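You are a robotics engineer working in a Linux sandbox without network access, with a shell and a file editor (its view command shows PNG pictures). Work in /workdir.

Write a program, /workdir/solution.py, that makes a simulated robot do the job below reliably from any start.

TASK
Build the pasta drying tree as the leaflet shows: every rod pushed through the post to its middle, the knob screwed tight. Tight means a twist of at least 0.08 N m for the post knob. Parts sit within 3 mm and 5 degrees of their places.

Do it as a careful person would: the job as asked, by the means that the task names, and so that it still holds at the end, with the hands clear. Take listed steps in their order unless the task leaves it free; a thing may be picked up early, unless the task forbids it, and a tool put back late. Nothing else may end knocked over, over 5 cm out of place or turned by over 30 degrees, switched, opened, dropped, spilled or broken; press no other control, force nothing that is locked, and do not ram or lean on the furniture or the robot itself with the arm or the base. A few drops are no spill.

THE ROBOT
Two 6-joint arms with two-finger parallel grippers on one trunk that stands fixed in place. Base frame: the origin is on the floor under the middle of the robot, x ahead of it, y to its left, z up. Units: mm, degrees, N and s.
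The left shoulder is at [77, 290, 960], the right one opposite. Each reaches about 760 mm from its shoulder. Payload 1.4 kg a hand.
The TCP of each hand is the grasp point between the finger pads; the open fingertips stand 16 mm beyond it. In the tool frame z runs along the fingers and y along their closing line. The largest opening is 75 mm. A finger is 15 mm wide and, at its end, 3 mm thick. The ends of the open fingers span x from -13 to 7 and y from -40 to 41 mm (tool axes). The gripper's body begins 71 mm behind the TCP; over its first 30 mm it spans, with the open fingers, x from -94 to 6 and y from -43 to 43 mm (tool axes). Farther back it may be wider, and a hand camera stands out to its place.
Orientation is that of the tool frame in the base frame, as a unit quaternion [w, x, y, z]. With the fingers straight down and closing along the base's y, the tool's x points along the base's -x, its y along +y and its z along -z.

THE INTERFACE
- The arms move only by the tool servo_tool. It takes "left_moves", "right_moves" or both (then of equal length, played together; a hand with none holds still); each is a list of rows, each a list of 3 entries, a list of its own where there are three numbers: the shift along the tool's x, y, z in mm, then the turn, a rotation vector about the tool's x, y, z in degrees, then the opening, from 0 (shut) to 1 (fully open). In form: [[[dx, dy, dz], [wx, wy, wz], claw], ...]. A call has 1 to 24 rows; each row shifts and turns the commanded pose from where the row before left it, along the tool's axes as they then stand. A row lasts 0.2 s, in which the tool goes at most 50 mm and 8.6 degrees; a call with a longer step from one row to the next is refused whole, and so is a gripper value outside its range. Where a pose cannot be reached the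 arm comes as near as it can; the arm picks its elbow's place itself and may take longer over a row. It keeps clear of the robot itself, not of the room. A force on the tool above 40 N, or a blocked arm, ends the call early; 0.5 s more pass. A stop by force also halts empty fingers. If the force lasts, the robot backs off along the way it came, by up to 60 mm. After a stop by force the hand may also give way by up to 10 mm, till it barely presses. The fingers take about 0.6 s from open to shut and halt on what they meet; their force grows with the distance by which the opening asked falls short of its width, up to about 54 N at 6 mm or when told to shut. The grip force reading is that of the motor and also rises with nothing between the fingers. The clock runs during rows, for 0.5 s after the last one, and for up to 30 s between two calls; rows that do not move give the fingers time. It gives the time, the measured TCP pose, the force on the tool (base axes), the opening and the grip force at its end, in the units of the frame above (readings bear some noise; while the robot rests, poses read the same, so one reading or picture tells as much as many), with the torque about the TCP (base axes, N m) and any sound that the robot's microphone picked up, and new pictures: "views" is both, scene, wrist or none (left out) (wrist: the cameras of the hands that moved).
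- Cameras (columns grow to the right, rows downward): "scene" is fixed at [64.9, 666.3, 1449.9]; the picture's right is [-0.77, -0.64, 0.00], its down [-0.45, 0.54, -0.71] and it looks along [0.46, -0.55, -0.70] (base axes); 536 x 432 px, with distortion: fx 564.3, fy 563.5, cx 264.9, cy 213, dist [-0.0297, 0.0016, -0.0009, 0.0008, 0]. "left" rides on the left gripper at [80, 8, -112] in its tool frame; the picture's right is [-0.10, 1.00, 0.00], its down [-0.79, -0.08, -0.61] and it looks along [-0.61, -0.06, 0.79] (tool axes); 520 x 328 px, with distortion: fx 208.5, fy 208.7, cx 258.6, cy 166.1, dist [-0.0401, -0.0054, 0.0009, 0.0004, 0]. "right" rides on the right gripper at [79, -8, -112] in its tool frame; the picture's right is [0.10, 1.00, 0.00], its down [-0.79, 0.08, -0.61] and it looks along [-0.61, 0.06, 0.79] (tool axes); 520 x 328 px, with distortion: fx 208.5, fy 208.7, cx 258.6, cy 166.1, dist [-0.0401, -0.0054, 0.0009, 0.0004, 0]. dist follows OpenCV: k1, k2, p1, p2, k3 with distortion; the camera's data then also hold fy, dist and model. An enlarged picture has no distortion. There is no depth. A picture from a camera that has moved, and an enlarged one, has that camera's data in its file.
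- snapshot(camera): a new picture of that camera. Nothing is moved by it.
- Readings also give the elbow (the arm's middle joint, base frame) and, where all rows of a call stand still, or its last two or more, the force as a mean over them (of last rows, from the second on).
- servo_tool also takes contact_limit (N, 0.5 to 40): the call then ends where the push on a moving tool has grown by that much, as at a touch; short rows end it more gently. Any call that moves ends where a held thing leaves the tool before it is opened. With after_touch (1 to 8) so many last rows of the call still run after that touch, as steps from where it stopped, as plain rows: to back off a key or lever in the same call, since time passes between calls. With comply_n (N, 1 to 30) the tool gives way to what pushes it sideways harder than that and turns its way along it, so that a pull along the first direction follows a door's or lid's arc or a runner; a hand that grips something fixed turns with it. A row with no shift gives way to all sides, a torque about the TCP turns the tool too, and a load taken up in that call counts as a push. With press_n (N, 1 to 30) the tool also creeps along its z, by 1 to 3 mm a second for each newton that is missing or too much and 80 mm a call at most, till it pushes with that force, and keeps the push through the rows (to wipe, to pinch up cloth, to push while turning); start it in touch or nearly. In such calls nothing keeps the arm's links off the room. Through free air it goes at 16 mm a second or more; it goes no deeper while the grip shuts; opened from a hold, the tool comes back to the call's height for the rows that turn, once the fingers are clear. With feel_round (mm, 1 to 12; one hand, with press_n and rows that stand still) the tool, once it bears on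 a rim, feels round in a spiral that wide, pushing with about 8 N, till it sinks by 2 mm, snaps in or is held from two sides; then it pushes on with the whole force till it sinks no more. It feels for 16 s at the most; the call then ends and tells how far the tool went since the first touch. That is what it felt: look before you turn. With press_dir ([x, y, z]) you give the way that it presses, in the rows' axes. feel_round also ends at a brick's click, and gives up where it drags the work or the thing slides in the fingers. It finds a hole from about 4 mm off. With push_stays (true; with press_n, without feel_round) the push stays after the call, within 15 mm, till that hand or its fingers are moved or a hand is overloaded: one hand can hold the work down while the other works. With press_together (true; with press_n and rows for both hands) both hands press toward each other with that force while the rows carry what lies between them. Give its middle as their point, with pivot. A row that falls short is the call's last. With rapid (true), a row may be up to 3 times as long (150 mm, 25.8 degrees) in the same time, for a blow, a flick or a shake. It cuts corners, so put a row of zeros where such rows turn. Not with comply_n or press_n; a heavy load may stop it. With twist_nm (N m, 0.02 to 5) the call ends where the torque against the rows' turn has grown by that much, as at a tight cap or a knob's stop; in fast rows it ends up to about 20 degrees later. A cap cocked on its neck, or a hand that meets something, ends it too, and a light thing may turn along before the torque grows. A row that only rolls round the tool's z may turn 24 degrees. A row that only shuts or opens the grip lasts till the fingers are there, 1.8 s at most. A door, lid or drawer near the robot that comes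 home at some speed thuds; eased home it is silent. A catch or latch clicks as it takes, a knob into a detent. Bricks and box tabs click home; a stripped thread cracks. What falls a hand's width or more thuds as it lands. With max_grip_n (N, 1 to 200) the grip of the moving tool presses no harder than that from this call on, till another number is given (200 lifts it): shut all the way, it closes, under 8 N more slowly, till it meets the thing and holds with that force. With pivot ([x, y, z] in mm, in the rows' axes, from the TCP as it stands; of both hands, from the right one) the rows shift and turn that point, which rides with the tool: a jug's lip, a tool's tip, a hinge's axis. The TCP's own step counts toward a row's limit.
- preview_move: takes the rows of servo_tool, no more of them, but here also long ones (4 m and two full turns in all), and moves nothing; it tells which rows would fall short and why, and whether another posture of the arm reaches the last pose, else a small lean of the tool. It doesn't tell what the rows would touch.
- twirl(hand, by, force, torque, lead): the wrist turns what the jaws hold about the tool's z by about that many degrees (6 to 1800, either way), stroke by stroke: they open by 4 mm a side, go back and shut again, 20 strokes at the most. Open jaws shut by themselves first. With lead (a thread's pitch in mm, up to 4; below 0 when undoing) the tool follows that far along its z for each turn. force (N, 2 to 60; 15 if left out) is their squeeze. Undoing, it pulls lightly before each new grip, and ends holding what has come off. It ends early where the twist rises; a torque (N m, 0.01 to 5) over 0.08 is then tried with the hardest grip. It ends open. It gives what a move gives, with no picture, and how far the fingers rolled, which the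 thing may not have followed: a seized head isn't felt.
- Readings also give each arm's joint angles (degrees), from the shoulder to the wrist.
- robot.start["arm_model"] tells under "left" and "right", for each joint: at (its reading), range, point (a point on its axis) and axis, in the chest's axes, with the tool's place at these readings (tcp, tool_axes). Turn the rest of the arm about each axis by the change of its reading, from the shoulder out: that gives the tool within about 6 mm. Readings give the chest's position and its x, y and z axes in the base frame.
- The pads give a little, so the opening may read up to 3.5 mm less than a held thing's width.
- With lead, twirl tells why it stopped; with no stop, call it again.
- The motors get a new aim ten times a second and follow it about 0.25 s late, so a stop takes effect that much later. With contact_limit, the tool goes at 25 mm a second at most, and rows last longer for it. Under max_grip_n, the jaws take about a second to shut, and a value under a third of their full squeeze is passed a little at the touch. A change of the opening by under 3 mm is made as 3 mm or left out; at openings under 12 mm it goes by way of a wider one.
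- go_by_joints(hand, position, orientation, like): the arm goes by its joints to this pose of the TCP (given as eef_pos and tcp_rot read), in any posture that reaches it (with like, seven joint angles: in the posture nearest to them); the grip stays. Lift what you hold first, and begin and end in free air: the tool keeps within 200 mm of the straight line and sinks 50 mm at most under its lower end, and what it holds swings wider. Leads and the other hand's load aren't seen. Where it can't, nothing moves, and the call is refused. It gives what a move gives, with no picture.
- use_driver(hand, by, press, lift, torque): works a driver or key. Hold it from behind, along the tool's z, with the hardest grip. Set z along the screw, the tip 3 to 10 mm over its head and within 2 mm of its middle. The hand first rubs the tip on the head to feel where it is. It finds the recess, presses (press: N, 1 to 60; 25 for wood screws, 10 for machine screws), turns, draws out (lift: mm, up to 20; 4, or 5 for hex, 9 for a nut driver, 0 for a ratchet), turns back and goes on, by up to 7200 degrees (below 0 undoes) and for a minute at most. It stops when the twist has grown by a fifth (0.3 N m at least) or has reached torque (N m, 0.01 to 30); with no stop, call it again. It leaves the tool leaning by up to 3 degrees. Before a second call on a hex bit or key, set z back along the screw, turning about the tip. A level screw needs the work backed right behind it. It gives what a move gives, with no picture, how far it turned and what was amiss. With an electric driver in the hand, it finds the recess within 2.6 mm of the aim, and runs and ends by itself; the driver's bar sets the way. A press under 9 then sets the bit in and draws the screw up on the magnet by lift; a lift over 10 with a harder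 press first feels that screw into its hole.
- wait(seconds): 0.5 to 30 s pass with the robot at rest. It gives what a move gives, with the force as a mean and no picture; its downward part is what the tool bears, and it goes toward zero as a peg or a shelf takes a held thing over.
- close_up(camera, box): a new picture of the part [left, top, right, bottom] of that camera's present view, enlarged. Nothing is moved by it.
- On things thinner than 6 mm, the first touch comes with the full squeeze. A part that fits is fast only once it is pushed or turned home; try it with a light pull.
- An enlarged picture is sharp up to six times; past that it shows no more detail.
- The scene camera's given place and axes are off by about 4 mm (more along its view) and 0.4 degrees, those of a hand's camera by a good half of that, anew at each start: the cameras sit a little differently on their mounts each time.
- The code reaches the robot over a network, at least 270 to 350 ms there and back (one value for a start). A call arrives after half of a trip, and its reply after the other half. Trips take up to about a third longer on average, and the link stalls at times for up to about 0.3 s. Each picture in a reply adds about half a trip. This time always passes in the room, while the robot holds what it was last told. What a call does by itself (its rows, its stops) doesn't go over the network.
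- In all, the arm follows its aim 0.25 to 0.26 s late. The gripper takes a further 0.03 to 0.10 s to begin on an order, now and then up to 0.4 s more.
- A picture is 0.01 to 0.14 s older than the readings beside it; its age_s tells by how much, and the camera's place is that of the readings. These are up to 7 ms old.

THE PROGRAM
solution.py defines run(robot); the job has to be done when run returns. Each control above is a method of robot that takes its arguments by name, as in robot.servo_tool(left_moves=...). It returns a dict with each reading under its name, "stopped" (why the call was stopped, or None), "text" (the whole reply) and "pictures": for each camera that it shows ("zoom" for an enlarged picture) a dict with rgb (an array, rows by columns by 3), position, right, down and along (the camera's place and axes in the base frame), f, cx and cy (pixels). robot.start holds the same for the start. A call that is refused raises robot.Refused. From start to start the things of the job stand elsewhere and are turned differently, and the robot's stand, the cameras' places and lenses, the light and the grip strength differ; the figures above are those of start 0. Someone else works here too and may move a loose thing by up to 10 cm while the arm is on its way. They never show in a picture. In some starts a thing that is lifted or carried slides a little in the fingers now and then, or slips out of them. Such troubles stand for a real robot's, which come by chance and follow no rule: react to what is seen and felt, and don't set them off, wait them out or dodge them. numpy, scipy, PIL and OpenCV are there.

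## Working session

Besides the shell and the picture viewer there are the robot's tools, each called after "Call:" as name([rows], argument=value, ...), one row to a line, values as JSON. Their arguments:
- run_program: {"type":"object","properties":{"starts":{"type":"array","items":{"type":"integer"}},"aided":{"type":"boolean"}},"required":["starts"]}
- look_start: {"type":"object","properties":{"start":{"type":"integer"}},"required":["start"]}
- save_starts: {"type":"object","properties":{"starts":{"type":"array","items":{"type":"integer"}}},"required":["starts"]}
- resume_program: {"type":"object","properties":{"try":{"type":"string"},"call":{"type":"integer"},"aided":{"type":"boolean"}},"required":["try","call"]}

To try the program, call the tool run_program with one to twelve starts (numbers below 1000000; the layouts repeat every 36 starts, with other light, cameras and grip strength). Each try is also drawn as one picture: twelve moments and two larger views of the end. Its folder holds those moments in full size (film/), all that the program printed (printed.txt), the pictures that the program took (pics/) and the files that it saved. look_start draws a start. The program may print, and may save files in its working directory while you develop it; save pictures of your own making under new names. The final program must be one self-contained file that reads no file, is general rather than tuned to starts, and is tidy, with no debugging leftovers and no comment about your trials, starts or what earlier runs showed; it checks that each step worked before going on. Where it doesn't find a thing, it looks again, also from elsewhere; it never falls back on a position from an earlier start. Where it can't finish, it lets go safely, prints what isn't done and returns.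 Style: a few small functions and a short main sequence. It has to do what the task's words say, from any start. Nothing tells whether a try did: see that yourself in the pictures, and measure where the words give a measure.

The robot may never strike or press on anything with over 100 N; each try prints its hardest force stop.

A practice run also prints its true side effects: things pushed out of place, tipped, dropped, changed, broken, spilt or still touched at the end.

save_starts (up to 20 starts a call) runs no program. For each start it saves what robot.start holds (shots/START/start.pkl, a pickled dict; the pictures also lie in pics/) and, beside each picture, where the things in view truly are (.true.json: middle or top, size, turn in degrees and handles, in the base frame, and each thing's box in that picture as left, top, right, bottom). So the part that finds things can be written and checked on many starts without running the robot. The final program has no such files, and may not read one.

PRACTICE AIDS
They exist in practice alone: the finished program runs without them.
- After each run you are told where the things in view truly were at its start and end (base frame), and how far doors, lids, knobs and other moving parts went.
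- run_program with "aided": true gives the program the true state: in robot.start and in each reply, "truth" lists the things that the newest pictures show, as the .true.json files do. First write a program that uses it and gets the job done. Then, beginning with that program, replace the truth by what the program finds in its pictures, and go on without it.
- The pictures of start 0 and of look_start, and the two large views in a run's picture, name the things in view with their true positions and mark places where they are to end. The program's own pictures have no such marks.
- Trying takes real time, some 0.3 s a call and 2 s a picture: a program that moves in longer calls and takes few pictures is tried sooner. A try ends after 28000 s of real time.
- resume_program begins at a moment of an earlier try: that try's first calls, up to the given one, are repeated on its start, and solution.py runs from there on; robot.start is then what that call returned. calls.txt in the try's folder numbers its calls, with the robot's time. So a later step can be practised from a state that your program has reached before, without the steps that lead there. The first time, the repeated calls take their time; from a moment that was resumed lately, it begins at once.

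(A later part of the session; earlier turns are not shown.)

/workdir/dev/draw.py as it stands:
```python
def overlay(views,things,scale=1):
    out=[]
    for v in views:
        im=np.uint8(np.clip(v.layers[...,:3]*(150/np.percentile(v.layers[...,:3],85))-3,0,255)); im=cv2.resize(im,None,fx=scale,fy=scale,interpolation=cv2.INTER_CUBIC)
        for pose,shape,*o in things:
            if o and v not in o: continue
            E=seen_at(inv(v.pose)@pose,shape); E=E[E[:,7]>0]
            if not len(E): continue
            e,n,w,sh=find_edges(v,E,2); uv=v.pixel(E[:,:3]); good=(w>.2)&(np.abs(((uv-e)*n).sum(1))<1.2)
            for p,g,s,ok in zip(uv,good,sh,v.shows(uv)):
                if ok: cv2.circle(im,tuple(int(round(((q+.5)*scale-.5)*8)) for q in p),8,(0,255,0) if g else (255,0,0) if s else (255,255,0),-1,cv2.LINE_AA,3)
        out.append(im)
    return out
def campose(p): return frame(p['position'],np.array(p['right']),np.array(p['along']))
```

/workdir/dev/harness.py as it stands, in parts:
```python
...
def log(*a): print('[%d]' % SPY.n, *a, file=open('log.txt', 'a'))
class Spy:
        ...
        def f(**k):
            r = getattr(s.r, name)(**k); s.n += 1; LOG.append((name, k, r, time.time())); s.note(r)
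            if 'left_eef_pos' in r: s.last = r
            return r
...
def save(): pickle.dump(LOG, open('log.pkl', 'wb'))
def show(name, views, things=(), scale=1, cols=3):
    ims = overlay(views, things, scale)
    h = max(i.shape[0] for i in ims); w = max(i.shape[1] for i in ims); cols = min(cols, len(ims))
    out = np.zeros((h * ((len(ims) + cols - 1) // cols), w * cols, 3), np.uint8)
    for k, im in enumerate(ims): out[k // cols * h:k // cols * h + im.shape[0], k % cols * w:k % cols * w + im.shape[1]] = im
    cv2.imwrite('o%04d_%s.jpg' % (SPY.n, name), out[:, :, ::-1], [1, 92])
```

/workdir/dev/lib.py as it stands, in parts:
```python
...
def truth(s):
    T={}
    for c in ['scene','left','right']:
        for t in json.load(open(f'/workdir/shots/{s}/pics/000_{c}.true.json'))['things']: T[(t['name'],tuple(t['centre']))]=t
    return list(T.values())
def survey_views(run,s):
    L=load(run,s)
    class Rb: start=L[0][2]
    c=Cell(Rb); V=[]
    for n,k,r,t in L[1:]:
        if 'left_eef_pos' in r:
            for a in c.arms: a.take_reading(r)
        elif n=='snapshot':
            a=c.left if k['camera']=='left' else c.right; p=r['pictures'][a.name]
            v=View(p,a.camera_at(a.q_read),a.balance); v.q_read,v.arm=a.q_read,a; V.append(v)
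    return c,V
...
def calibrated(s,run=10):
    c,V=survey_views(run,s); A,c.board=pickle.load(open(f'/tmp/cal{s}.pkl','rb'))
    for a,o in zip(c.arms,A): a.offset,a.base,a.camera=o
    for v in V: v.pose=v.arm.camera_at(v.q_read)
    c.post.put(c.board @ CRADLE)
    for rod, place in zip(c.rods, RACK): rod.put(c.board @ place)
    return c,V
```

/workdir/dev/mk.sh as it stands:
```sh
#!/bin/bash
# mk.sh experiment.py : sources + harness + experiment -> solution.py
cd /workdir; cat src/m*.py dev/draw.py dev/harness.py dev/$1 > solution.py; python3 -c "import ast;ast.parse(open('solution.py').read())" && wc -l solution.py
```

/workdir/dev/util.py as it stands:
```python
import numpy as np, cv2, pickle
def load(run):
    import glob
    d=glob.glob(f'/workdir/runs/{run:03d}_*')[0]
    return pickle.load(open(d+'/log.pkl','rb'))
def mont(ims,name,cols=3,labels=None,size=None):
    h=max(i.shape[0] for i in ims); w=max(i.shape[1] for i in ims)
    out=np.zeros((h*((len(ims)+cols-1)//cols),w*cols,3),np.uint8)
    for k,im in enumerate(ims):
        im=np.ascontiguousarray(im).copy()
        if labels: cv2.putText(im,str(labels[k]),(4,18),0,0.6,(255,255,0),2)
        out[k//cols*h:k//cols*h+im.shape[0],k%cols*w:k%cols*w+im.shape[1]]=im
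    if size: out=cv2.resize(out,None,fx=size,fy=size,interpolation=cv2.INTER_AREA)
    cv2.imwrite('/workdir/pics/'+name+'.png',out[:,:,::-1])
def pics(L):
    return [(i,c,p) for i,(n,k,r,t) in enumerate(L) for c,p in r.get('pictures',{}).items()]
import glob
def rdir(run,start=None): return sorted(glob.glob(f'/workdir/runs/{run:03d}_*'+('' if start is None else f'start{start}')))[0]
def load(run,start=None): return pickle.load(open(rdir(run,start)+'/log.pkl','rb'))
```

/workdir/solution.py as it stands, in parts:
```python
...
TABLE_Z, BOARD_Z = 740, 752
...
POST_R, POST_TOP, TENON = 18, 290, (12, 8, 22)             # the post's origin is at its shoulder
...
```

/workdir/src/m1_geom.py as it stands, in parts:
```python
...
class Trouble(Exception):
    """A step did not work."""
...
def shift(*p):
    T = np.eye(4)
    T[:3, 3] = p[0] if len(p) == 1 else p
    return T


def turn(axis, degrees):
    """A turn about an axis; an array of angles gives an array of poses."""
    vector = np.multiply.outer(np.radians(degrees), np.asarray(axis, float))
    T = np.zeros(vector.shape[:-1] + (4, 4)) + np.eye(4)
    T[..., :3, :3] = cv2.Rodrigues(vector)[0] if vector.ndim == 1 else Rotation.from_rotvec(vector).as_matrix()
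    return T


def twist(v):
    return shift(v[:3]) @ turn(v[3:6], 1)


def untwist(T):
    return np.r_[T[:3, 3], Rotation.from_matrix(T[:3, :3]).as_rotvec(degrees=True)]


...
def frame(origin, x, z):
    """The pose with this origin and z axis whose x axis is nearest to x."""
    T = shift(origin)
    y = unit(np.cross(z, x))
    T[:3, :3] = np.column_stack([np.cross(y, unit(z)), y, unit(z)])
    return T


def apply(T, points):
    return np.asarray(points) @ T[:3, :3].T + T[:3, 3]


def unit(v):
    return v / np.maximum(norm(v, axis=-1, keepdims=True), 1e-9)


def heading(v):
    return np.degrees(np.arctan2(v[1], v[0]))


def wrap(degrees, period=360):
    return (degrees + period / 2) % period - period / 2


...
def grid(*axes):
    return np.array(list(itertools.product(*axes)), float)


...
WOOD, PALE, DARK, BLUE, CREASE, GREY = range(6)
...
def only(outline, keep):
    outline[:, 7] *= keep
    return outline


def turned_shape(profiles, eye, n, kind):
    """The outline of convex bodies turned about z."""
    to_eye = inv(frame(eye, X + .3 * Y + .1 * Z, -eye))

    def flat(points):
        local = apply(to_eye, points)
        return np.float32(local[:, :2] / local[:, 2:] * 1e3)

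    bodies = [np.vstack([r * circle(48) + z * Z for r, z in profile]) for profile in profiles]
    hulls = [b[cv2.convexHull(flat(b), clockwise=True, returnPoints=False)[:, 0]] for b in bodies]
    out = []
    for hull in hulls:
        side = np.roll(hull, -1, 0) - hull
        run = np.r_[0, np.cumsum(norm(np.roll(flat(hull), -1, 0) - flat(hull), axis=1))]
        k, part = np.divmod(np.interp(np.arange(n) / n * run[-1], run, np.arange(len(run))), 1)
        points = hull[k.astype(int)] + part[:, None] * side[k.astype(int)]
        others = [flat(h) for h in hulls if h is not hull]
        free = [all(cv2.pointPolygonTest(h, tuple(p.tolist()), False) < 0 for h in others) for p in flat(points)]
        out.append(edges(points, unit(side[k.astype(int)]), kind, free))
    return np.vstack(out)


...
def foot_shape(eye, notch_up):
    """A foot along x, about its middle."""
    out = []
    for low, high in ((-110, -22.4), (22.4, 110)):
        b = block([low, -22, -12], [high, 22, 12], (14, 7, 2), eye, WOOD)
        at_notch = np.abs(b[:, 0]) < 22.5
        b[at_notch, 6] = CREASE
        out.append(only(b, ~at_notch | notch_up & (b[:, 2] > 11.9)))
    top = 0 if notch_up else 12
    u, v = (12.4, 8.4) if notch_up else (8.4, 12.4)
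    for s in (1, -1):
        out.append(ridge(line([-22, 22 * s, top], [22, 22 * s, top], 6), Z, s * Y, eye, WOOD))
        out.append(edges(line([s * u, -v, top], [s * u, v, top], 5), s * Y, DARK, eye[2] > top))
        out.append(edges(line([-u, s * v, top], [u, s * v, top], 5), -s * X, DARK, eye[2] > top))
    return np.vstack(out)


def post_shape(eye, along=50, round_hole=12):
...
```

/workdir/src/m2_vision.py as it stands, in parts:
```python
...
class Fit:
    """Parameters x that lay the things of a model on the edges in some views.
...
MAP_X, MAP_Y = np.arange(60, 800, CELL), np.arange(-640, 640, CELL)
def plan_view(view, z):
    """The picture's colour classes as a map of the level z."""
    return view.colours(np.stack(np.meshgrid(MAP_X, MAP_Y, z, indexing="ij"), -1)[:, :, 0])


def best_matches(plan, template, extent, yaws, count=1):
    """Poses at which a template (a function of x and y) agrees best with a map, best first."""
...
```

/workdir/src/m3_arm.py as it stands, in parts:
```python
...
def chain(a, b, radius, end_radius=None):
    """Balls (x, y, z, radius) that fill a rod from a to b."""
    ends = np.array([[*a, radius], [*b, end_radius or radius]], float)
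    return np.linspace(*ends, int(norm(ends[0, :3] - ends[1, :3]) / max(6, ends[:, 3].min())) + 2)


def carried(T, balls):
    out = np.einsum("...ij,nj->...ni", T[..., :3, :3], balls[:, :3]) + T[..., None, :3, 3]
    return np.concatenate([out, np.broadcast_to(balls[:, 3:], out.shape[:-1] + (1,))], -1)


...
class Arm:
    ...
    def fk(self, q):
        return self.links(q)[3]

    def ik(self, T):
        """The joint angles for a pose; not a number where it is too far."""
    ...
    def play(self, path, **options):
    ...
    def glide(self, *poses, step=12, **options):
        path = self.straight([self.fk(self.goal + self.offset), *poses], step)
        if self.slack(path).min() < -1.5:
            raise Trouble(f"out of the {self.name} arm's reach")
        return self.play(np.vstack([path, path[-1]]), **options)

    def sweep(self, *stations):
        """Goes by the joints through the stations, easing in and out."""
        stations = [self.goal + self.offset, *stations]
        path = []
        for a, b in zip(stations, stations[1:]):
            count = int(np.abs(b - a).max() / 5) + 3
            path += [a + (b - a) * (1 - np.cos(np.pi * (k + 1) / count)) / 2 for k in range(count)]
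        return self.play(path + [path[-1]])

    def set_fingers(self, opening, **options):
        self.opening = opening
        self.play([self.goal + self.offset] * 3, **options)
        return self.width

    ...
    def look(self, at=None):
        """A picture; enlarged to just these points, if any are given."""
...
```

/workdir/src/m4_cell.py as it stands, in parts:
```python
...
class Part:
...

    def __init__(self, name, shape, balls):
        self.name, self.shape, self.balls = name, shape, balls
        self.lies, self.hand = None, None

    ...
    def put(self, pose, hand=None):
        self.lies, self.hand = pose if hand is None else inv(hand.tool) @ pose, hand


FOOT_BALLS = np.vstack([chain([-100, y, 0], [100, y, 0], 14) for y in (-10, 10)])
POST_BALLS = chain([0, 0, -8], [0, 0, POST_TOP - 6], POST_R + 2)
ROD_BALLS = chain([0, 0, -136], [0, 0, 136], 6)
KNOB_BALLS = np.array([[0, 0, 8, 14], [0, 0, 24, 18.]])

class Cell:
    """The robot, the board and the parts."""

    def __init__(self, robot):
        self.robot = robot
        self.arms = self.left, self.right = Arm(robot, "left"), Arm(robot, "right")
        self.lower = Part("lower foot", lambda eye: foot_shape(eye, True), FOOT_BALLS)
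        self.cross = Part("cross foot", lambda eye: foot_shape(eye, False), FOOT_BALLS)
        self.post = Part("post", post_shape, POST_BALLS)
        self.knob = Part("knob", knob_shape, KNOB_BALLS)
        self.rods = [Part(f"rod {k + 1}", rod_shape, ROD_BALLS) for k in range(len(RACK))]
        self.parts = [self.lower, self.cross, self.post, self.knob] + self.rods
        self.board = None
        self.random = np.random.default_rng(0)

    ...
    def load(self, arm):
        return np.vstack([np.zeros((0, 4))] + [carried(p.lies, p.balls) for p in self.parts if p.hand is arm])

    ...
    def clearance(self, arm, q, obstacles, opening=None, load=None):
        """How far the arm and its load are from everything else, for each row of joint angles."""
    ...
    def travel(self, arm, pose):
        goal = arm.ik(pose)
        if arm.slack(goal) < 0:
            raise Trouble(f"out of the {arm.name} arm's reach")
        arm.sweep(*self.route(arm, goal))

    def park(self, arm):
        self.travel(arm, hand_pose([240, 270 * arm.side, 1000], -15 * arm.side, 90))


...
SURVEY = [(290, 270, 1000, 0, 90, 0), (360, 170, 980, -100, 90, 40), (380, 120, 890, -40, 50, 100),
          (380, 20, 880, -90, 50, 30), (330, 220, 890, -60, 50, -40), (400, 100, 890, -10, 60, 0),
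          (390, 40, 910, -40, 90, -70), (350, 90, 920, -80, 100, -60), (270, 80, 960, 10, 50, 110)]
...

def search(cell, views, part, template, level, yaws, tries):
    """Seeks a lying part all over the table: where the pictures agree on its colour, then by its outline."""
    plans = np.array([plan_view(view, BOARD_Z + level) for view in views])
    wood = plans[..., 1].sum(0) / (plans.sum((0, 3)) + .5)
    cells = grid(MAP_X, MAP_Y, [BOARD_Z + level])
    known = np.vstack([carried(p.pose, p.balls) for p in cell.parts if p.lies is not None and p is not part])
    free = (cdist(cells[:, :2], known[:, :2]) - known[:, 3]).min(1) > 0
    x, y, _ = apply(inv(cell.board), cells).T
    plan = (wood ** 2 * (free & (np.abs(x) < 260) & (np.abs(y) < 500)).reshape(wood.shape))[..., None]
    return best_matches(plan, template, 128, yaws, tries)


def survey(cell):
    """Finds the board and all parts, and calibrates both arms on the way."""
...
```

View /workdir/pics/a.png

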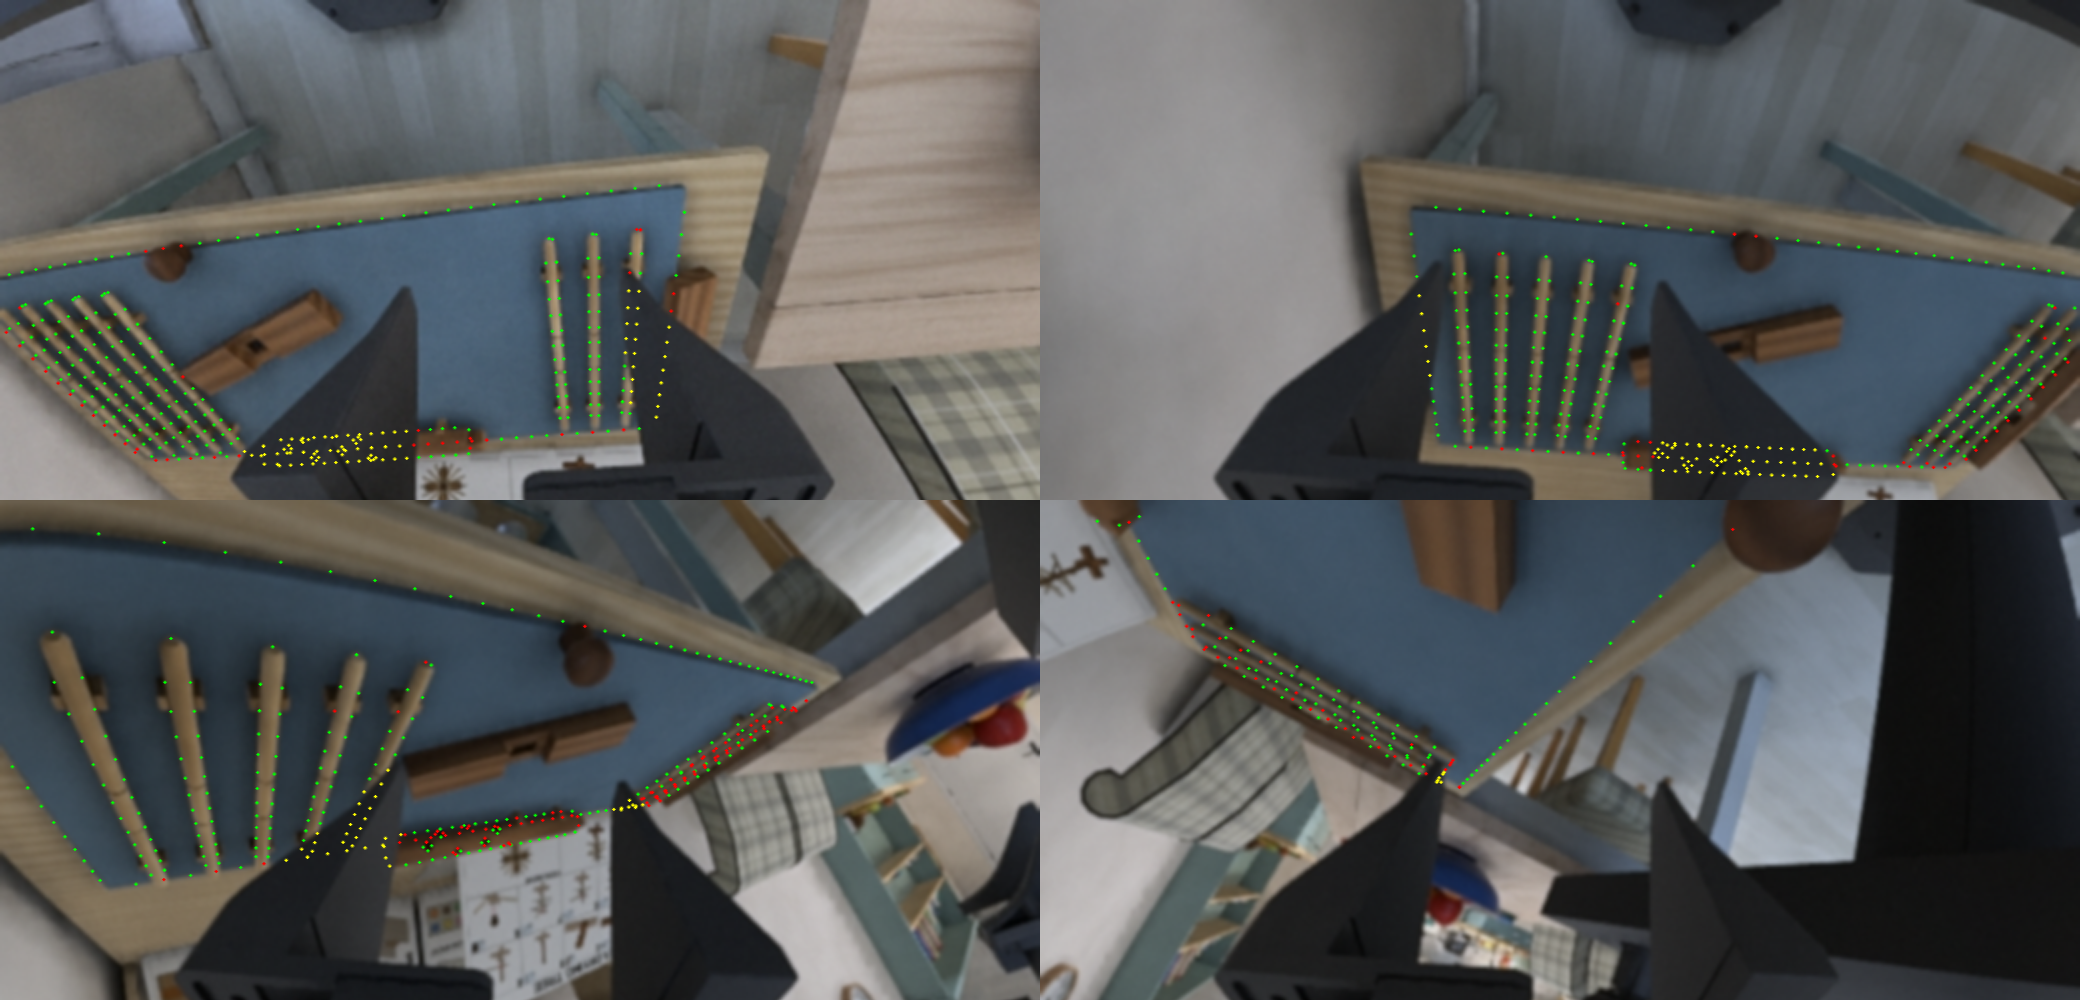

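```bash
cd /workdir; python3 - <<'E'
s=open('src/m4_cell.py').read()
a=s.index('def search'); b=s.index('def survey')
s=s[:a]+'''def fit_part(part, views, guess, spread, reaches):
    return Fit(views, lambda x: [(guess @ twist(x), part.shape)], spread, reaches)


def search(cell, views, part):
    """Seeks a lying part all over the table: where the pictures agree on its colour, then by its outline."""
    colour, length, width, level = part.plan
    plans = np.array([plan_view(view, BOARD_Z + level) for view in views])
    plan = (plans[..., colour].sum(0) / (plans.sum((0, 3)) + .5)) ** 2
    cells = grid(MAP_X, MAP_Y, [BOARD_Z])
    known = np.vstack([carried(p.pose, p.balls) for p in cell.parts if p.lies is not None and p is not part])
    x, y, _ = apply(inv(cell.board), cells).T
    free = ((cdist(cells[:, :2], known[:, :2]) - known[:, 3]).min(1) > 0) & (np.abs(x) < 260) & (np.abs(y) < 470)

    def template(x, y):
        outside = np.maximum(np.abs(x) - length / 2, np.abs(y) - width / 2)
        return ((outside < 0) - .6 * ((outside > 3) & (outside < 12)))[:, None]

    yaws = np.arange(-90, 90, 4) if length > width else [0]
    places = best_matches((plan * free.reshape(plan.shape))[..., None], template, 4 * int(length / 8 + 5), yaws, 3)
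    return [fit_part(part, views, shift(BOARD_Z * Z) @ place @ part.resting, [8, 8, 8, 8, 2, 4], (6, 4, 3, 2))
            for place in places]


'''+s[b:]
s=s.replace('''    def __init__(self, name, shape, balls):
        self.name, self.shape, self.balls = name, shape, balls
''','''    def __init__(self, name, shape, balls, resting, plan):
        self.name, self.shape, self.balls = name, shape, balls
        self.resting = resting                  # its pose when it lies on the board
        self.plan = plan                        # its colour, length, width and height as seen from above
''')
s=s.replace("foot_shape(eye, True), FOOT_BALLS)","foot_shape(eye, True), *FOOT)").replace("foot_shape(eye, False), FOOT_BALLS)","foot_shape(eye, False), *FOOT)").replace("post_shape, POST_BALLS)","post_shape, *POST)").replace("knob_shape, KNOB_BALLS)","knob_shape, *BALL)").replace("rod_shape, ROD_BALLS)","rod_shape, *ROD)")
a=s.index('FOOT_BALLS ='); b=s.index('class Cell')
s=s[:a]+'''FOOT = np.vstack([chain([-100, y, 0], [100, y, 0], 14) for y in (-10, 10)]), shift(0, 0, 12), (1, 220, 44, 18)
POST = chain([0, 0, -8], [0, 0, POST_TOP - 6], POST_R + 2), frame([-134, 0, 18], Z, X), (1, 312, 36, 20)
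ROD = chain([0, 0, -136], [0, 0, 136], 6), frame([0, 0, 9], -Z, X), (2, 280, 10, 10)
BALL = np.array([[0, 0, 8, 14], [0, 0, 24, 18.]]), np.eye(4), (1, 30, 30, 22)


'''+s[b:]
s=s.replace("(380, 20, 880, -90, 50, 30), ","")
open('src/m4_cell.py','w').write(s)
E
cd dev; cat > t16.py <<'E'
from lib import *
import time
ims=[]
for s in (0,3,4,7,9,13,15,16):
    c,V=calibrated(s); V=[v for k,v in enumerate(V) if k%9!=3]; T={t['name']:t for t in truth(s)}; t0=time.time()
    for p,n in((c.lower,'lower foot'),(c.cross,'cross foot'),(c.knob,'post knob')):
        F=search(c,V,p); f=max(F,key=lambda f:f.share); t=T[n]
        print(s,n,' | '.join('%d %.2f (%d,%d)'%(f.count,f.share,*f.poses[0][:2,3]) for f in F),'  err',f.poses[0][:3,3]-t['centre'],'%.1f'%wrap(heading(f.poses[0][:,0])-t['yaw'],180),'tilt %.0f'%np.degrees(np.arccos(f.poses[0][2,2])),'%.1f'%(time.time()-t0))
        p.put(f.poses[0])
    if s in(0,15): ims+=overlay([V[k] for k in(1,4,5,6)],[(p.pose,p.shape) for p in(c.lower,c.cross,c.knob)],1)
mont(ims,'a',4)
E
python3 t16.py
```

```text
0 lower foot 867 0.51 (450,241) | 1338 0.64 (414,26) | 600 0.35 (419,235)   err [ 3.62 -1.69 -2.07] -0.2 tilt 0 1.2
0 cross foot 1019 0.66 (451,241) | 599 0.39 (415,234) | 608 0.40 (487,248)   err [ 1.12  0.64 -3.09] 0.6 tilt 0 2.1
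0 post knob 550 0.73 (400,-81) | 95 0.26 (650,-4) | 128 0.31 (651,26)   err [  3.04  -1.38 -18.71] 16.4 tilt 1 2.6
3 lower foot 1383 0.72 (466,59) | 641 0.42 (488,281) | 441 0.29 (452,280)   err [-0.8   2.56  0.24] 0.3 tilt 2 1.1
3 cross foot 761 0.55 (488,281) | 451 0.34 (452,281) | 477 0.34 (513,281)   err [-2.74  3.47  1.3 ] 0.2 tilt 1 2.1
3 post knob 570 0.82 (550,-78) | 154 0.45 (692,3) | 162 0.42 (700,55)   err [  0.29   2.15 -19.63] -53.1 tilt 2 2.6
4 lower foot 1198 0.62 (535,-47) | 795 0.39 (463,103) | 548 0.26 (518,18)   err [ 3.32 -0.69 -0.74] 0.3 tilt 0 1.1
4 cross foot 984 0.54 (462,102) | 584 0.32 (424,101) | 554 0.31 (499,104)   err [ 4.99 -0.05 -0.84] -0.5 tilt 0 2.1
4 post knob 313 0.58 (304,-121) | 156 0.21 (493,72) | 139 0.26 (655,-42)   err [  3.55   0.71 -22.12] 25.8 tilt 3 2.6
7 lower foot 1112 0.62 (346,92) | 1313 0.74 (345,-113) | 783 0.41 (377,92)   err [ 2.39  0.45 -1.17] -0.2 tilt 1 1.2
7 cross foot 1400 0.88 (345,92) | 831 0.47 (382,92) | 793 0.54 (307,92)   err [ 2.37  1.31 -1.16] -0.1 tilt 0 2.2
7 post knob 557 0.84 (423,-144) | 146 0.27 (586,167) | 67 0.09 (434,55)   err [  3.04   0.22 -20.08] -65.2 tilt 1 2.7
9 lower foot 1281 0.63 (428,-57) | 911 0.48 (402,123) | 608 0.32 (444,-97)   err [ 2.09 -0.85 -0.21] -0.4 tilt 1 1.1
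9 cross foot 1141 0.67 (403,123) | 620 0.36 (442,111) | 611 0.37 (366,134)   err [ 3.31 -1.61 -1.31] -0.7 tilt 1 2.1
9 post knob 440 0.72 (317,-117) | 156 0.33 (665,290) | 125 0.21 (600,-36)   err [  2.64   0.   -20.46] 18.1 tilt 4 2.6
13 lower foot 1146 0.60 (364,0) | 731 0.44 (447,173) | 511 0.26 (370,43)   err [ 1.37  0.24 -1.22] -0.4 tilt 1 1.2
13 cross foot 942 0.63 (447,173) | 528 0.35 (408,179) | 549 0.37 (475,168)   err [ 2.54 -0.75 -2.35] 0.5 tilt 1 2.1
13 post knob 539 0.71 (547,-46) | 135 0.31 (644,0) | 144 0.30 (686,217)   err [  2.35  -0.42 -18.95] -30.2 tilt 0 2.7
15 lower foot 1371 0.68 (485,-49) | 765 0.39 (497,-77) | 619 0.28 (467,-8)   err [ 4.01  1.33 -1.99] 0.1 tilt 0 1.1
15 cross foot 400 0.36 (553,401) | 325 0.46 (685,-2) | 312 0.50 (678,26)   err [ 127.9  -401.67   12.35] -85.0 tilt 23 2.1
15 post knob 508 0.70 (365,-80) | 128 0.29 (462,395) | 150 0.34 (503,386)   err [  2.56  -1.01 -19.12] -41.7 tilt 3 2.6
16 lower foot 1330 0.64 (364,-50) | 805 0.50 (294,125) | 588 0.29 (369,-4)   err [ 3.42  0.85 -0.61] -0.2 tilt 1 1.1
16 cross foot 959 0.66 (294,125) | 605 0.38 (334,126) | 560 0.43 (265,125)   err [ 1.68  1.79 -1.84] -0.0 tilt 0 2.0
16 post knob 157 0.65 (179,-131) | 209 0.38 (563,167) | 67 0.10 (338,91)   err [  0.61   0.37 -20.14] 60.9 tilt 2 2.7
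```

```bash
cd /workdir; cat >> dev/harness.py <<'E'
def checkpoint(cell, name, **extra):
    arms = [{k: v for k, v in a.__dict__.items() if k not in ('robot', 'wide')} for a in cell.arms]
    parts = [(p.lies, p.hand and p.hand.name) for p in cell.parts]
    more = {k: v for k, v in cell.__dict__.items() if isinstance(v, (np.ndarray, int, float))}
    pickle.dump((SPY.n, SPY.first, arms, parts, more, extra), open('ck_%s.pkl' % name, 'wb')); log('checkpoint', name, 'call', SPY.n)
def restore(robot, path):
    n, first, arms, parts, more, extra = pickle.load(open('/workdir/runs/' + path, 'rb'))
    spy = Spy(robot, n); spy.__dict__.update(start=first, first=first); cell = Cell(spy)
    for a, d in zip(cell.arms, arms): a.__dict__.update(d)
    for p, (lies, hand) in zip(cell.parts, parts): p.lies, p.hand = lies, hand and getattr(cell, hand)
    cell.__dict__.update(more)
    return cell, extra
def fresh(robot):
    spy = Spy(robot); spy.first = robot.start
    return Cell(spy)
def tr(*names): return [(n, SPY.truth[n]['centre'], SPY.truth[n]['yaw'], SPY.truth[n]['tilt']) for n in names if n in SPY.truth]
def guarded(f):
    def run(robot):
        try: f(robot)
        except Exception: log(traceback.format_exc())
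        finally: save()
    return run
E
cat > src/m5_hands.py <<'E'


# ---------------------------------------------------------------- picking and placing

def lifted(pose, height):
    return shift(0, 0, height) @ pose


def merit(cell, arm, poses, ignore=(), opening=None, load=None):
    """How comfortably the arm takes all these poses; below zero where it cannot."""
    q = np.array([arm.ik(pose) for pose in poses])
    slack = arm.slack(q).min()
    if slack < 0:
        return -99
    obstacles = np.vstack([carried(p.pose, p.balls) for p in cell.parts
                           if p.lies is not None and p.hand is None and p not in ignore])
    room = cell.clearance(arm, q, obstacles, opening, load).min()
    return min(slack - 3, 2 * room + 4, 8 + min(slack, 25) / 2 + min(room, 12))


def measure(cell, part, views, spread=(6, 6, 3, 2, 2, 4), reaches=(10, 6, 3, 2)):
    fit = fit_part(part, views, part.pose, spread, reaches)
    log('measure', part.name, fit.x, fit.count, '%.2f' % fit.share); show(part.name.replace(' ', ''), views, [(fit.poses[0], part.shape)], 2)
    if fit.share < .55 or fit.count < 25:
        return False
    part.put(fit.poses[0], part.hand)
    return True


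def pick(cell, arm, part, grasp, opening, width):
    arm.opening = opening
    cell.travel(arm, part.pose @ grasp @ shift(0, 0, -60))
    if not measure(cell, part, [arm.look()]):
        raise Trouble(f"the {part.name} is not where it was")
    arm.glide(part.pose @ grasp @ shift(0, 0, -25), part.pose @ grasp, step=6)
    log('at grasp', untwist(inv(part.pose @ grasp) @ arm.tool))
    held = arm.set_fingers(0)
    log('width', held)
    part.put(part.pose, arm)
    arm.glide(lifted(arm.tool, 60))
    if abs(arm.width - width) > 4:
        raise Trouble(f"the {part.name} is not in the hand")


def put_down(cell, arm, part, place, opening):
    tool = place @ inv(part.lies)
    cell.travel(arm, lifted(tool, 50))
    arm.glide(lifted(tool, 12), lifted(tool, -2), step=4)
    part.put(place)
    arm.set_fingers(opening)
    arm.glide(arm.tool @ shift(0, 0, -60))


def foot_grasps(places):
    return [shift(x, 0, 9) @ turn(Z, flip) @ turn(Y, 180 - lean)
            for x in places for flip in (0, 180) for lean in (0, 15, 30, -15)]
E
cat > dev/e3.py <<'E'
@guarded
def run(robot):
    cell = fresh(robot); V = survey(cell)
    for p in (cell.lower, cell.cross, cell.knob): p.put(max(search(cell, V, p), key=lambda f: f.share).poses[0])
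    checkpoint(cell, 'survey')
    spot = shift(420, 40, 764) @ turn(Z, -30)
    def plan(part, grasps, places, arms):
        opts = [(min(merit(cell, a, [part.pose @ g, part.pose @ g @ shift(0, 0, -60)], [part], 62), merit(cell, a, [p @ g, lifted(p @ g, 50)], [cell.lower, part], 62)), a, g, p) for a in arms for g in grasps for p in places]
        best = max(opts, key=lambda o: o[0]); log(best[0], best[1].name, untwist(best[2])); return best[1:]
    arm, g, place = plan(cell.lower, foot_grasps((-42, 42)), [spot, spot @ turn(Z, 180)], cell.arms)
    pick(cell, arm, cell.lower, g, 62, 44)
    measure(cell, cell.lower, [arm.look()], (2, 1, 2, 2, 2, 2))
    put_down(cell, arm, cell.lower, place, 62)
    measure(cell, cell.lower, [arm.look()]); log(untwist(cell.lower.pose), tr('lower foot'))
    cell.park(arm)
    grasps = [g for g in foot_grasps((-45, 45)) if (inv(g) @ [0, 0, 0, 1])[0] > 0]
    arm, g, place = plan(cell.cross, grasps, [cell.lower.pose @ turn(Z, a) for a in (90, -90)], cell.arms)
    pick(cell, arm, cell.cross, g, 62, 44)
    cell.travel(arm, lifted(place @ inv(cell.cross.lies), 45))
    arm.glide(lifted(place @ inv(cell.cross.lies), 28), step=4)
    checkpoint(cell, 'cross')
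    v = arm.look(); w = arm.look(apply(cell.lower.pose, grid((-50, 50), (-40, 40), (0, 40))))
    show('hover', [v, w], [(p.pose, p.shape) for p in (cell.lower, cell.cross)], 2)
E
dev/mk.sh e3.py
```

```text
985 solution.py
```

Call:
run_program(starts=[0], aided=true)

```text
start 0: the program ran to its end; ended at 164 s after 61 calls; force stops 0; side effects: pasta cross is still touched; picture: runs/011_start0/film.png
truly, at the start (base frame, mm): lower foot middle [411.0, 28.0, 764.0], turned 4.0 degrees; cross foot middle [450.0, 241.0, 764.0], turned 10.0 degrees; drilled post middle [622.0, 46.0, 774.0], turned -138.0 degrees; drying rod middle [488.0, 398.0, 765.0], turned -1.0 degrees; drying rod middle [487.0, 358.0, 765.0], turned -1.0 degrees; drying rod middle [487.0, 318.0, 765.0], turned -1.0 degrees; drying rod middle [482.0, -152.0, 765.0], turned -1.0 degrees; drying rod middle [481.0, -192.0, 765.0], turned -1.0 degrees; drying rod middle [481.0, -232.0, 765.0], turned -1.0 degrees; drying rod middle [480.0, -272.0, 765.0], turned -1.0 degrees; drying rod middle [480.0, -312.0, 765.0], turned -1.0 degrees; post knob middle [397.0, -80.0, 771.0], turned 164.0 degrees; dowel board middle [484.0, 43.0, 757.0], turned -91.0 degrees
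truly, at the end (base frame, mm): lower foot middle [416.0, 43.0, 764.0], turned -31.0 degrees; cross foot middle [415.0, 44.0, 787.0], turned -121.0 degrees; drilled post middle [622.0, 46.0, 774.0], turned -138.0 degrees; drying rod middle [488.0, 398.0, 765.0], turned -1.0 degrees; drying rod middle [487.0, 358.0, 765.0], turned -1.0 degrees; drying rod middle [487.0, 318.0, 765.0], turned -1.0 degrees; drying rod middle [482.0, -152.0, 765.0], turned -1.0 degrees; drying rod middle [481.0, -192.0, 765.0], turned -1.0 degrees; drying rod middle [481.0, -232.0, 765.0], turned -1.0 degrees; drying rod middle [480.0, -272.0, 765.0], turned -1.0 degrees; drying rod middle [480.0, -312.0, 765.0], turned -1.0 degrees; post knob middle [397.0, -80.0, 771.0], turned 164.0 degrees; dowel board middle [484.0, 43.0, 757.0], turned -91.0 degrees
```

```bash
cd /workdir; cat runs/011*/log.txt; ls runs/011*
```

```text
[39] checkpoint survey call 39
[39] 29.67949192431115 left [-42.   0.   9.   0. 150.   0.]
[41] measure lower foot [ 0.92 -2.42  0.35 -0.02  0.11  0.02] 105 0.83
[42] at grasp [ 0.14  0.6   0.41 -0.22  0.07  0.06]
[43] width 43.7
[45] measure lower foot [ 1.92  0.45 -0.14 -0.07 -0.24  0.53] 70 0.58
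[50] measure lower foot [-0.64 -0.82  0.06 -0.11 -0.19 -0.43] 109 0.86
[50] [419.04  39.61 764.06  -0.16  -0.15 -30.43] [('lower foot', [416.0, 43.0, 764.0], -31.0, 0)]
[51] 24.735850118027884 left [ 45.   0.   9.   0. 150.   0.]
[53] measure cross foot [-1.22  2.2   1.01  0.61 -0.11  0.25] 76 1.00
[54] at grasp [ 2.2  -0.19  1.28 -0.25  0.32  0.06]
[55] width 43.7
[59] checkpoint cross call 59
calls.txt
ck_cross.pkl
ck_survey.pkl
film
film.png
log.pkl
log.txt
o0041_lowerfoot.jpg
o0045_lowerfoot.jpg
o0050_lowerfoot.jpg
o0053_crossfoot.jpg
o0061_hover.jpg
pics
printed.txt
solution.py
```

```bash
cd /workdir; cat > dev/see.py <<'E'
import sys,glob,cv2,numpy as np
sys.path.insert(0,'/workdir/dev'); from util import mont,rdir
# see.py RUN[:START] cols size pattern...
r=sys.argv[1].split(':'); d=rdir(int(r[0]),r[1] if len(r)>1 else None); F=[f for p in sys.argv[4:] for f in sorted(glob.glob(d+'/'+p))]
mont([cv2.imread(f)[:,:,::-1] for f in F],'a',int(sys.argv[2]),[f.split('/')[-1][:-4] for f in F],float(sys.argv[3])); print(len(F))
E
python3 - <<'E'
import cv2,numpy as np
d='/workdir/runs/011_start0/'
a=[cv2.imread(d+f) for f in('o0041_lowerfoot.jpg','o0045_lowerfoot.jpg','o0061_hover.jpg')]
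cv2.imwrite('/workdir/pics/a.png',cv2.resize(np.vstack([np.hstack(a[:2]),a[2][:656]]),None,fx=.8,fy=.8,interpolation=cv2.INTER_AREA))
E
```

```text
(no output)
```

View /workdir/pics/a.png

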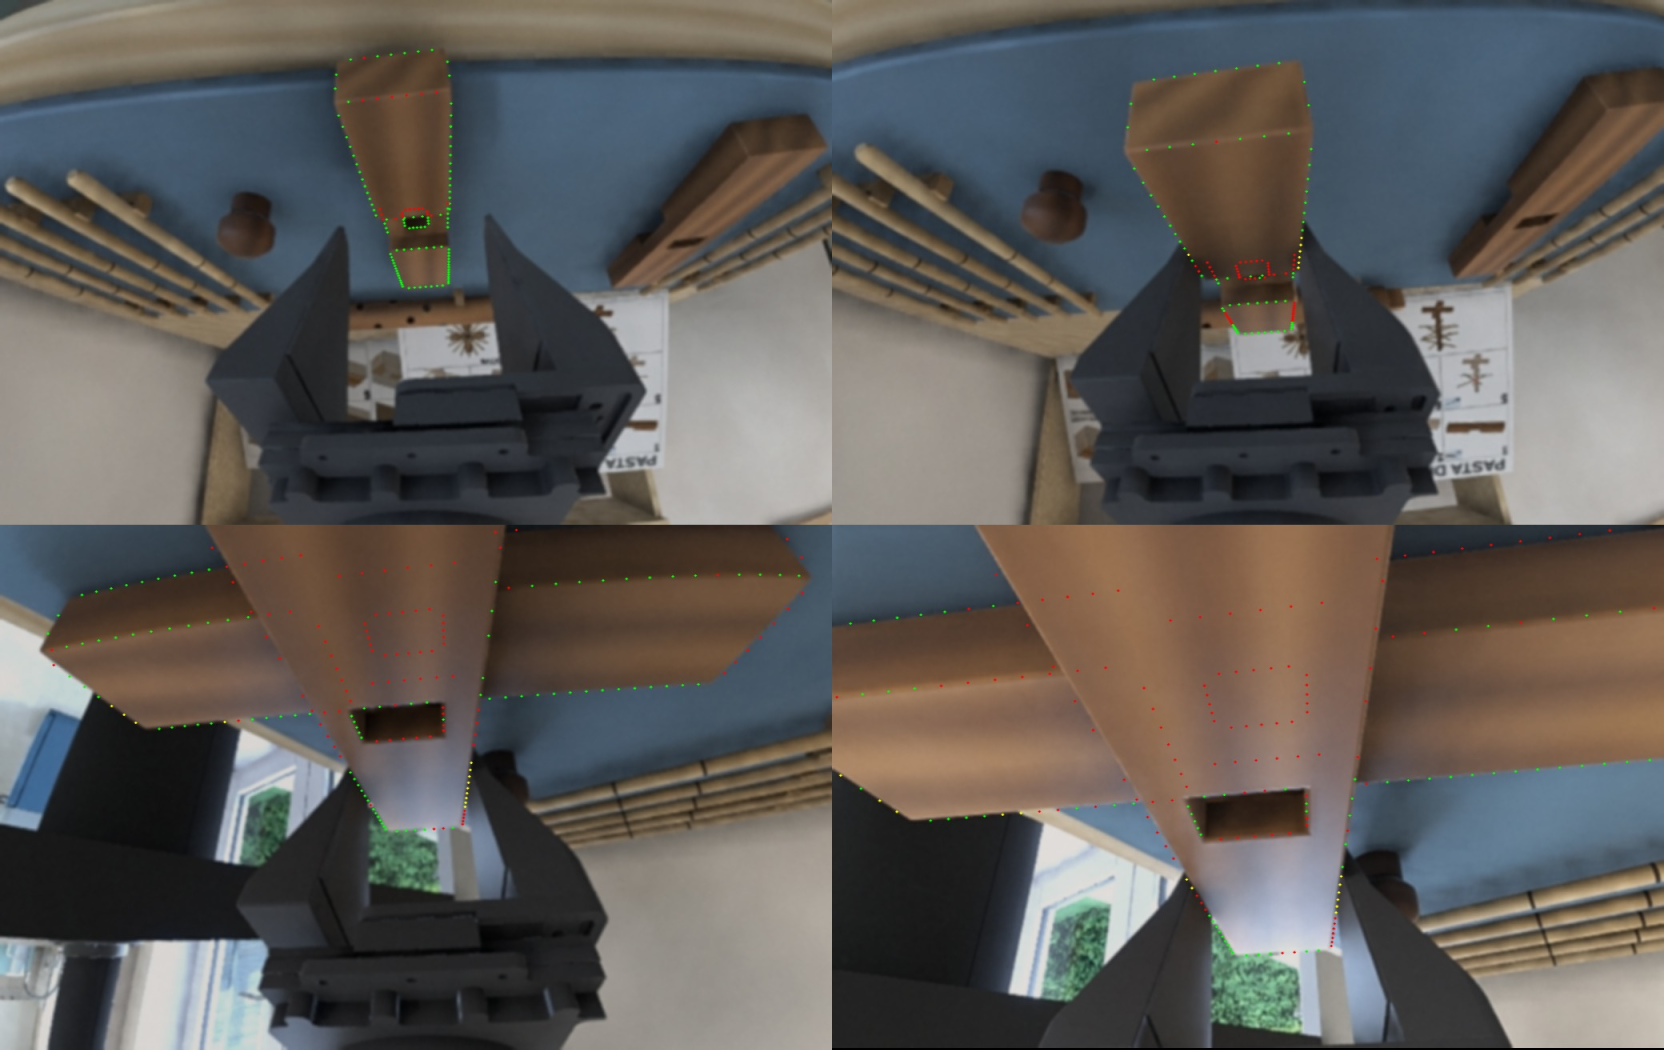

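```bash
cd /workdir; python3 - <<'E'
s=open('src/m1_geom.py').read()
s=s.replace('''def turned_shape(''','''def behind_block(points, eye, low, high):
    """Whether a block lies between each point and the eye."""
    ray = eye - points
    a, b = ((np.array(corner) - points) / np.where(np.abs(ray) < 1e-6, 1e-6, ray) for corner in (low, high))
    return np.maximum(np.minimum(a, b).max(1), 0) < np.maximum(a, b).min(1)


def behind_balls(points, eye, balls):
    """Whether one of the balls lies between each point and the eye."""
    ray, reach = unit(points - eye), norm(points - eye, axis=1)
    along = np.clip(ray @ (balls[:, :3] - eye).T, 0, reach[:, None] - 6)
    square = ((balls[:, :3] - eye) ** 2).sum(1) - 2 * along * (ray @ (balls[:, :3] - eye).T) + along ** 2
    return (square < balls[:, 3] ** 2).any(1)


def turned_shape(''')
s=s.replace('''-s * X, DARK, eye[2] > top))
    return np.vstack(out)''','''-s * X, DARK, eye[2] > top))
    out = np.vstack(out)
    return only(out, ~(behind_block(out[:, :3], eye, [-109, -21.5, -11.5], [-23, 21.5, 11.5])
                       | behind_block(out[:, :3], eye, [23, -21.5, -11.5], [109, 21.5, 11.5])))''')
open('src/m1_geom.py','w').write(s)
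s=open('src/m5_hands.py').read()
s=s.replace('''def pick(''','''def observe(cell, views, *wanted, reaches=(8, 5, 3, 2)):
    """Fits parts, each given with its spread, to views taken together; the two arms may disagree a little."""
    parts, poses = [w[0] for w in wanted], [w[0].pose for w in wanted]
    arms = list(dict.fromkeys(view.arm for view in views))
    middle = shift(views[0].pose[:3, 3]) @ shift(150 * views[0].pose[:3, 2])

    def unhidden(part):
        others = [carried(inv(part.pose) @ p.pose, p.balls) for p in cell.parts if p is not part and p.lies is not None]
        balls = np.vstack(others)

        def shape(eye):
            outline = part.shape(eye)
            return only(outline, ~behind_balls(outline[:, :3], eye, balls))
        return shape

    shapes = [unhidden(part) for part in parts]

    def model(x):
        errors = [np.eye(4), middle @ twist(x[-6:]) @ inv(middle)]
        return [(error @ pose @ twist(x[6 * k:6 * k + 6]), shape, *(v for v in views if v.arm is arm))
                for arm, error in zip(arms, errors) for k, (pose, shape) in enumerate(zip(poses, shapes))]

    fit = Fit(views, model, np.ravel([w[1] for w in wanted] + [(3, 3, 3, .4, .4, .4)] * (len(arms) - 1)), reaches)
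    support = [fit.support(k) for k in range(len(fit.poses))]
    log('observe', [p.name for p in parts], fit.x, [(int(a), round(float(b), 2)) for a, b in support])
    show('obs', views, model(fit.x), 1.5)
    for part, pose in zip(parts, fit.poses):
        part.put(pose, part.hand)
    return fit


def pick(''')
open('src/m5_hands.py','w').write(s)
s=open('src/m3_arm.py').read()
s=s.replace('''    def sweep(self''','''    def close_in(self, start, end, play=1.2):
        """Comes from start to end so that every joint stops out of a slow, steady motion."""
        a, b = self.ik(start), self.ik(end)
        a = b + np.sign(a - b) * np.maximum(np.abs(a - b), play)
        return self.play(np.vstack([np.linspace(self.goal + self.offset, a, 4)[1:], a, np.linspace(a, b, 10)[1:], b]))

    def sweep(self''')
open('src/m3_arm.py','w').write(s)
E
cat > dev/e4.py <<'E'
@guarded
def run(robot):
    cell, _ = restore(robot, '011_start0/ck_cross.pkl'); arm = cell.left; lower, cross = cell.lower, cell.cross
    def rel():
        observe(cell, [arm.look()], (lower, (3, 3, 1.5, .3, .3, 2)), (cross, (2, 1, 2, 1, 2, 1)))
        return untwist(inv(lower.pose @ turn(Z, -90)) @ cross.pose)
    def goal(): return arm.fk(arm.goal + arm.offset)
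    for off in ([0, 0], [1, 0], [0, 1], [1.2, -1.2], [2, 0], [0, -2], [2, 2]):
        for k in range(5):
            r = rel(); log('rel', r, 'lag', untwist(inv(goal()) @ arm.tool))
            if np.abs(r[:2] - off).max() < .4 and np.abs(r[3:]).max() < .5: break
            want = lower.pose @ turn(Z, -90) @ shift(*off, 27); g = want @ inv(cross.pose) @ goal()
            arm.close_in(lifted(g, 14), g)
        g = goal()
        for dz in (14, 22, 31):
            rp = arm.glide(lifted(g, -dz), step=1.5); log('   down', dz, rel(), arm.force, [l for l in rp['text'].split('\n') if 'sound' in l or 'hear' in l])
        log(tr('lower foot', 'cross foot'))
        arm.glide(lifted(g, 14), step=3); arm.close_in(lifted(g, 14), g)
E
dev/mk.sh e4.py
```

```text
1034 solution.py
```

Call:
resume_program(try="011_start0", call=59, aided=true)

```text
start 0: the program ran to its end; ended at 387 s after 105 calls; force stops 0; side effects: pasta cross is still touched; picture: runs/012_start0/film.png
truly, at the start (base frame, mm): lower foot middle [411.0, 28.0, 764.0], turned 4.0 degrees; cross foot middle [450.0, 241.0, 764.0], turned 10.0 degrees; drilled post middle [622.0, 46.0, 774.0], turned -138.0 degrees; drying rod middle [488.0, 398.0, 765.0], turned -1.0 degrees; drying rod middle [487.0, 358.0, 765.0], turned -1.0 degrees; drying rod middle [487.0, 318.0, 765.0], turned -1.0 degrees; drying rod middle [482.0, -152.0, 765.0], turned -1.0 degrees; drying rod middle [481.0, -192.0, 765.0], turned -1.0 degrees; drying rod middle [481.0, -232.0, 765.0], turned -1.0 degrees; drying rod middle [480.0, -272.0, 765.0], turned -1.0 degrees; drying rod middle [480.0, -312.0, 765.0], turned -1.0 degrees; post knob middle [397.0, -80.0, 771.0], turned 164.0 degrees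; dowel board middle [484.0, 43.0, 757.0], turned -91.0 degrees
truly, at the end (base frame, mm): lower foot middle [415.0, 43.0, 764.0], turned -30.0 degrees; cross foot middle [415.0, 38.0, 798.0], turned -119.0 degrees; drilled post middle [622.0, 46.0, 774.0], turned -138.0 degrees; drying rod middle [488.0, 398.0, 765.0], turned -1.0 degrees; drying rod middle [487.0, 358.0, 765.0], turned -1.0 degrees; drying rod middle [487.0, 318.0, 765.0], turned -1.0 degrees; drying rod middle [482.0, -152.0, 765.0], turned -1.0 degrees; drying rod middle [481.0, -192.0, 765.0], turned -1.0 degrees; drying rod middle [481.0, -232.0, 765.0], turned -1.0 degrees; drying rod middle [480.0, -272.0, 765.0], turned -1.0 degrees; drying rod middle [480.0, -312.0, 765.0], turned -1.0 degrees; post knob middle [397.0, -80.0, 771.0], turned 164.0 degrees; dowel board middle [484.0, 43.0, 757.0], turned -91.0 degrees
```

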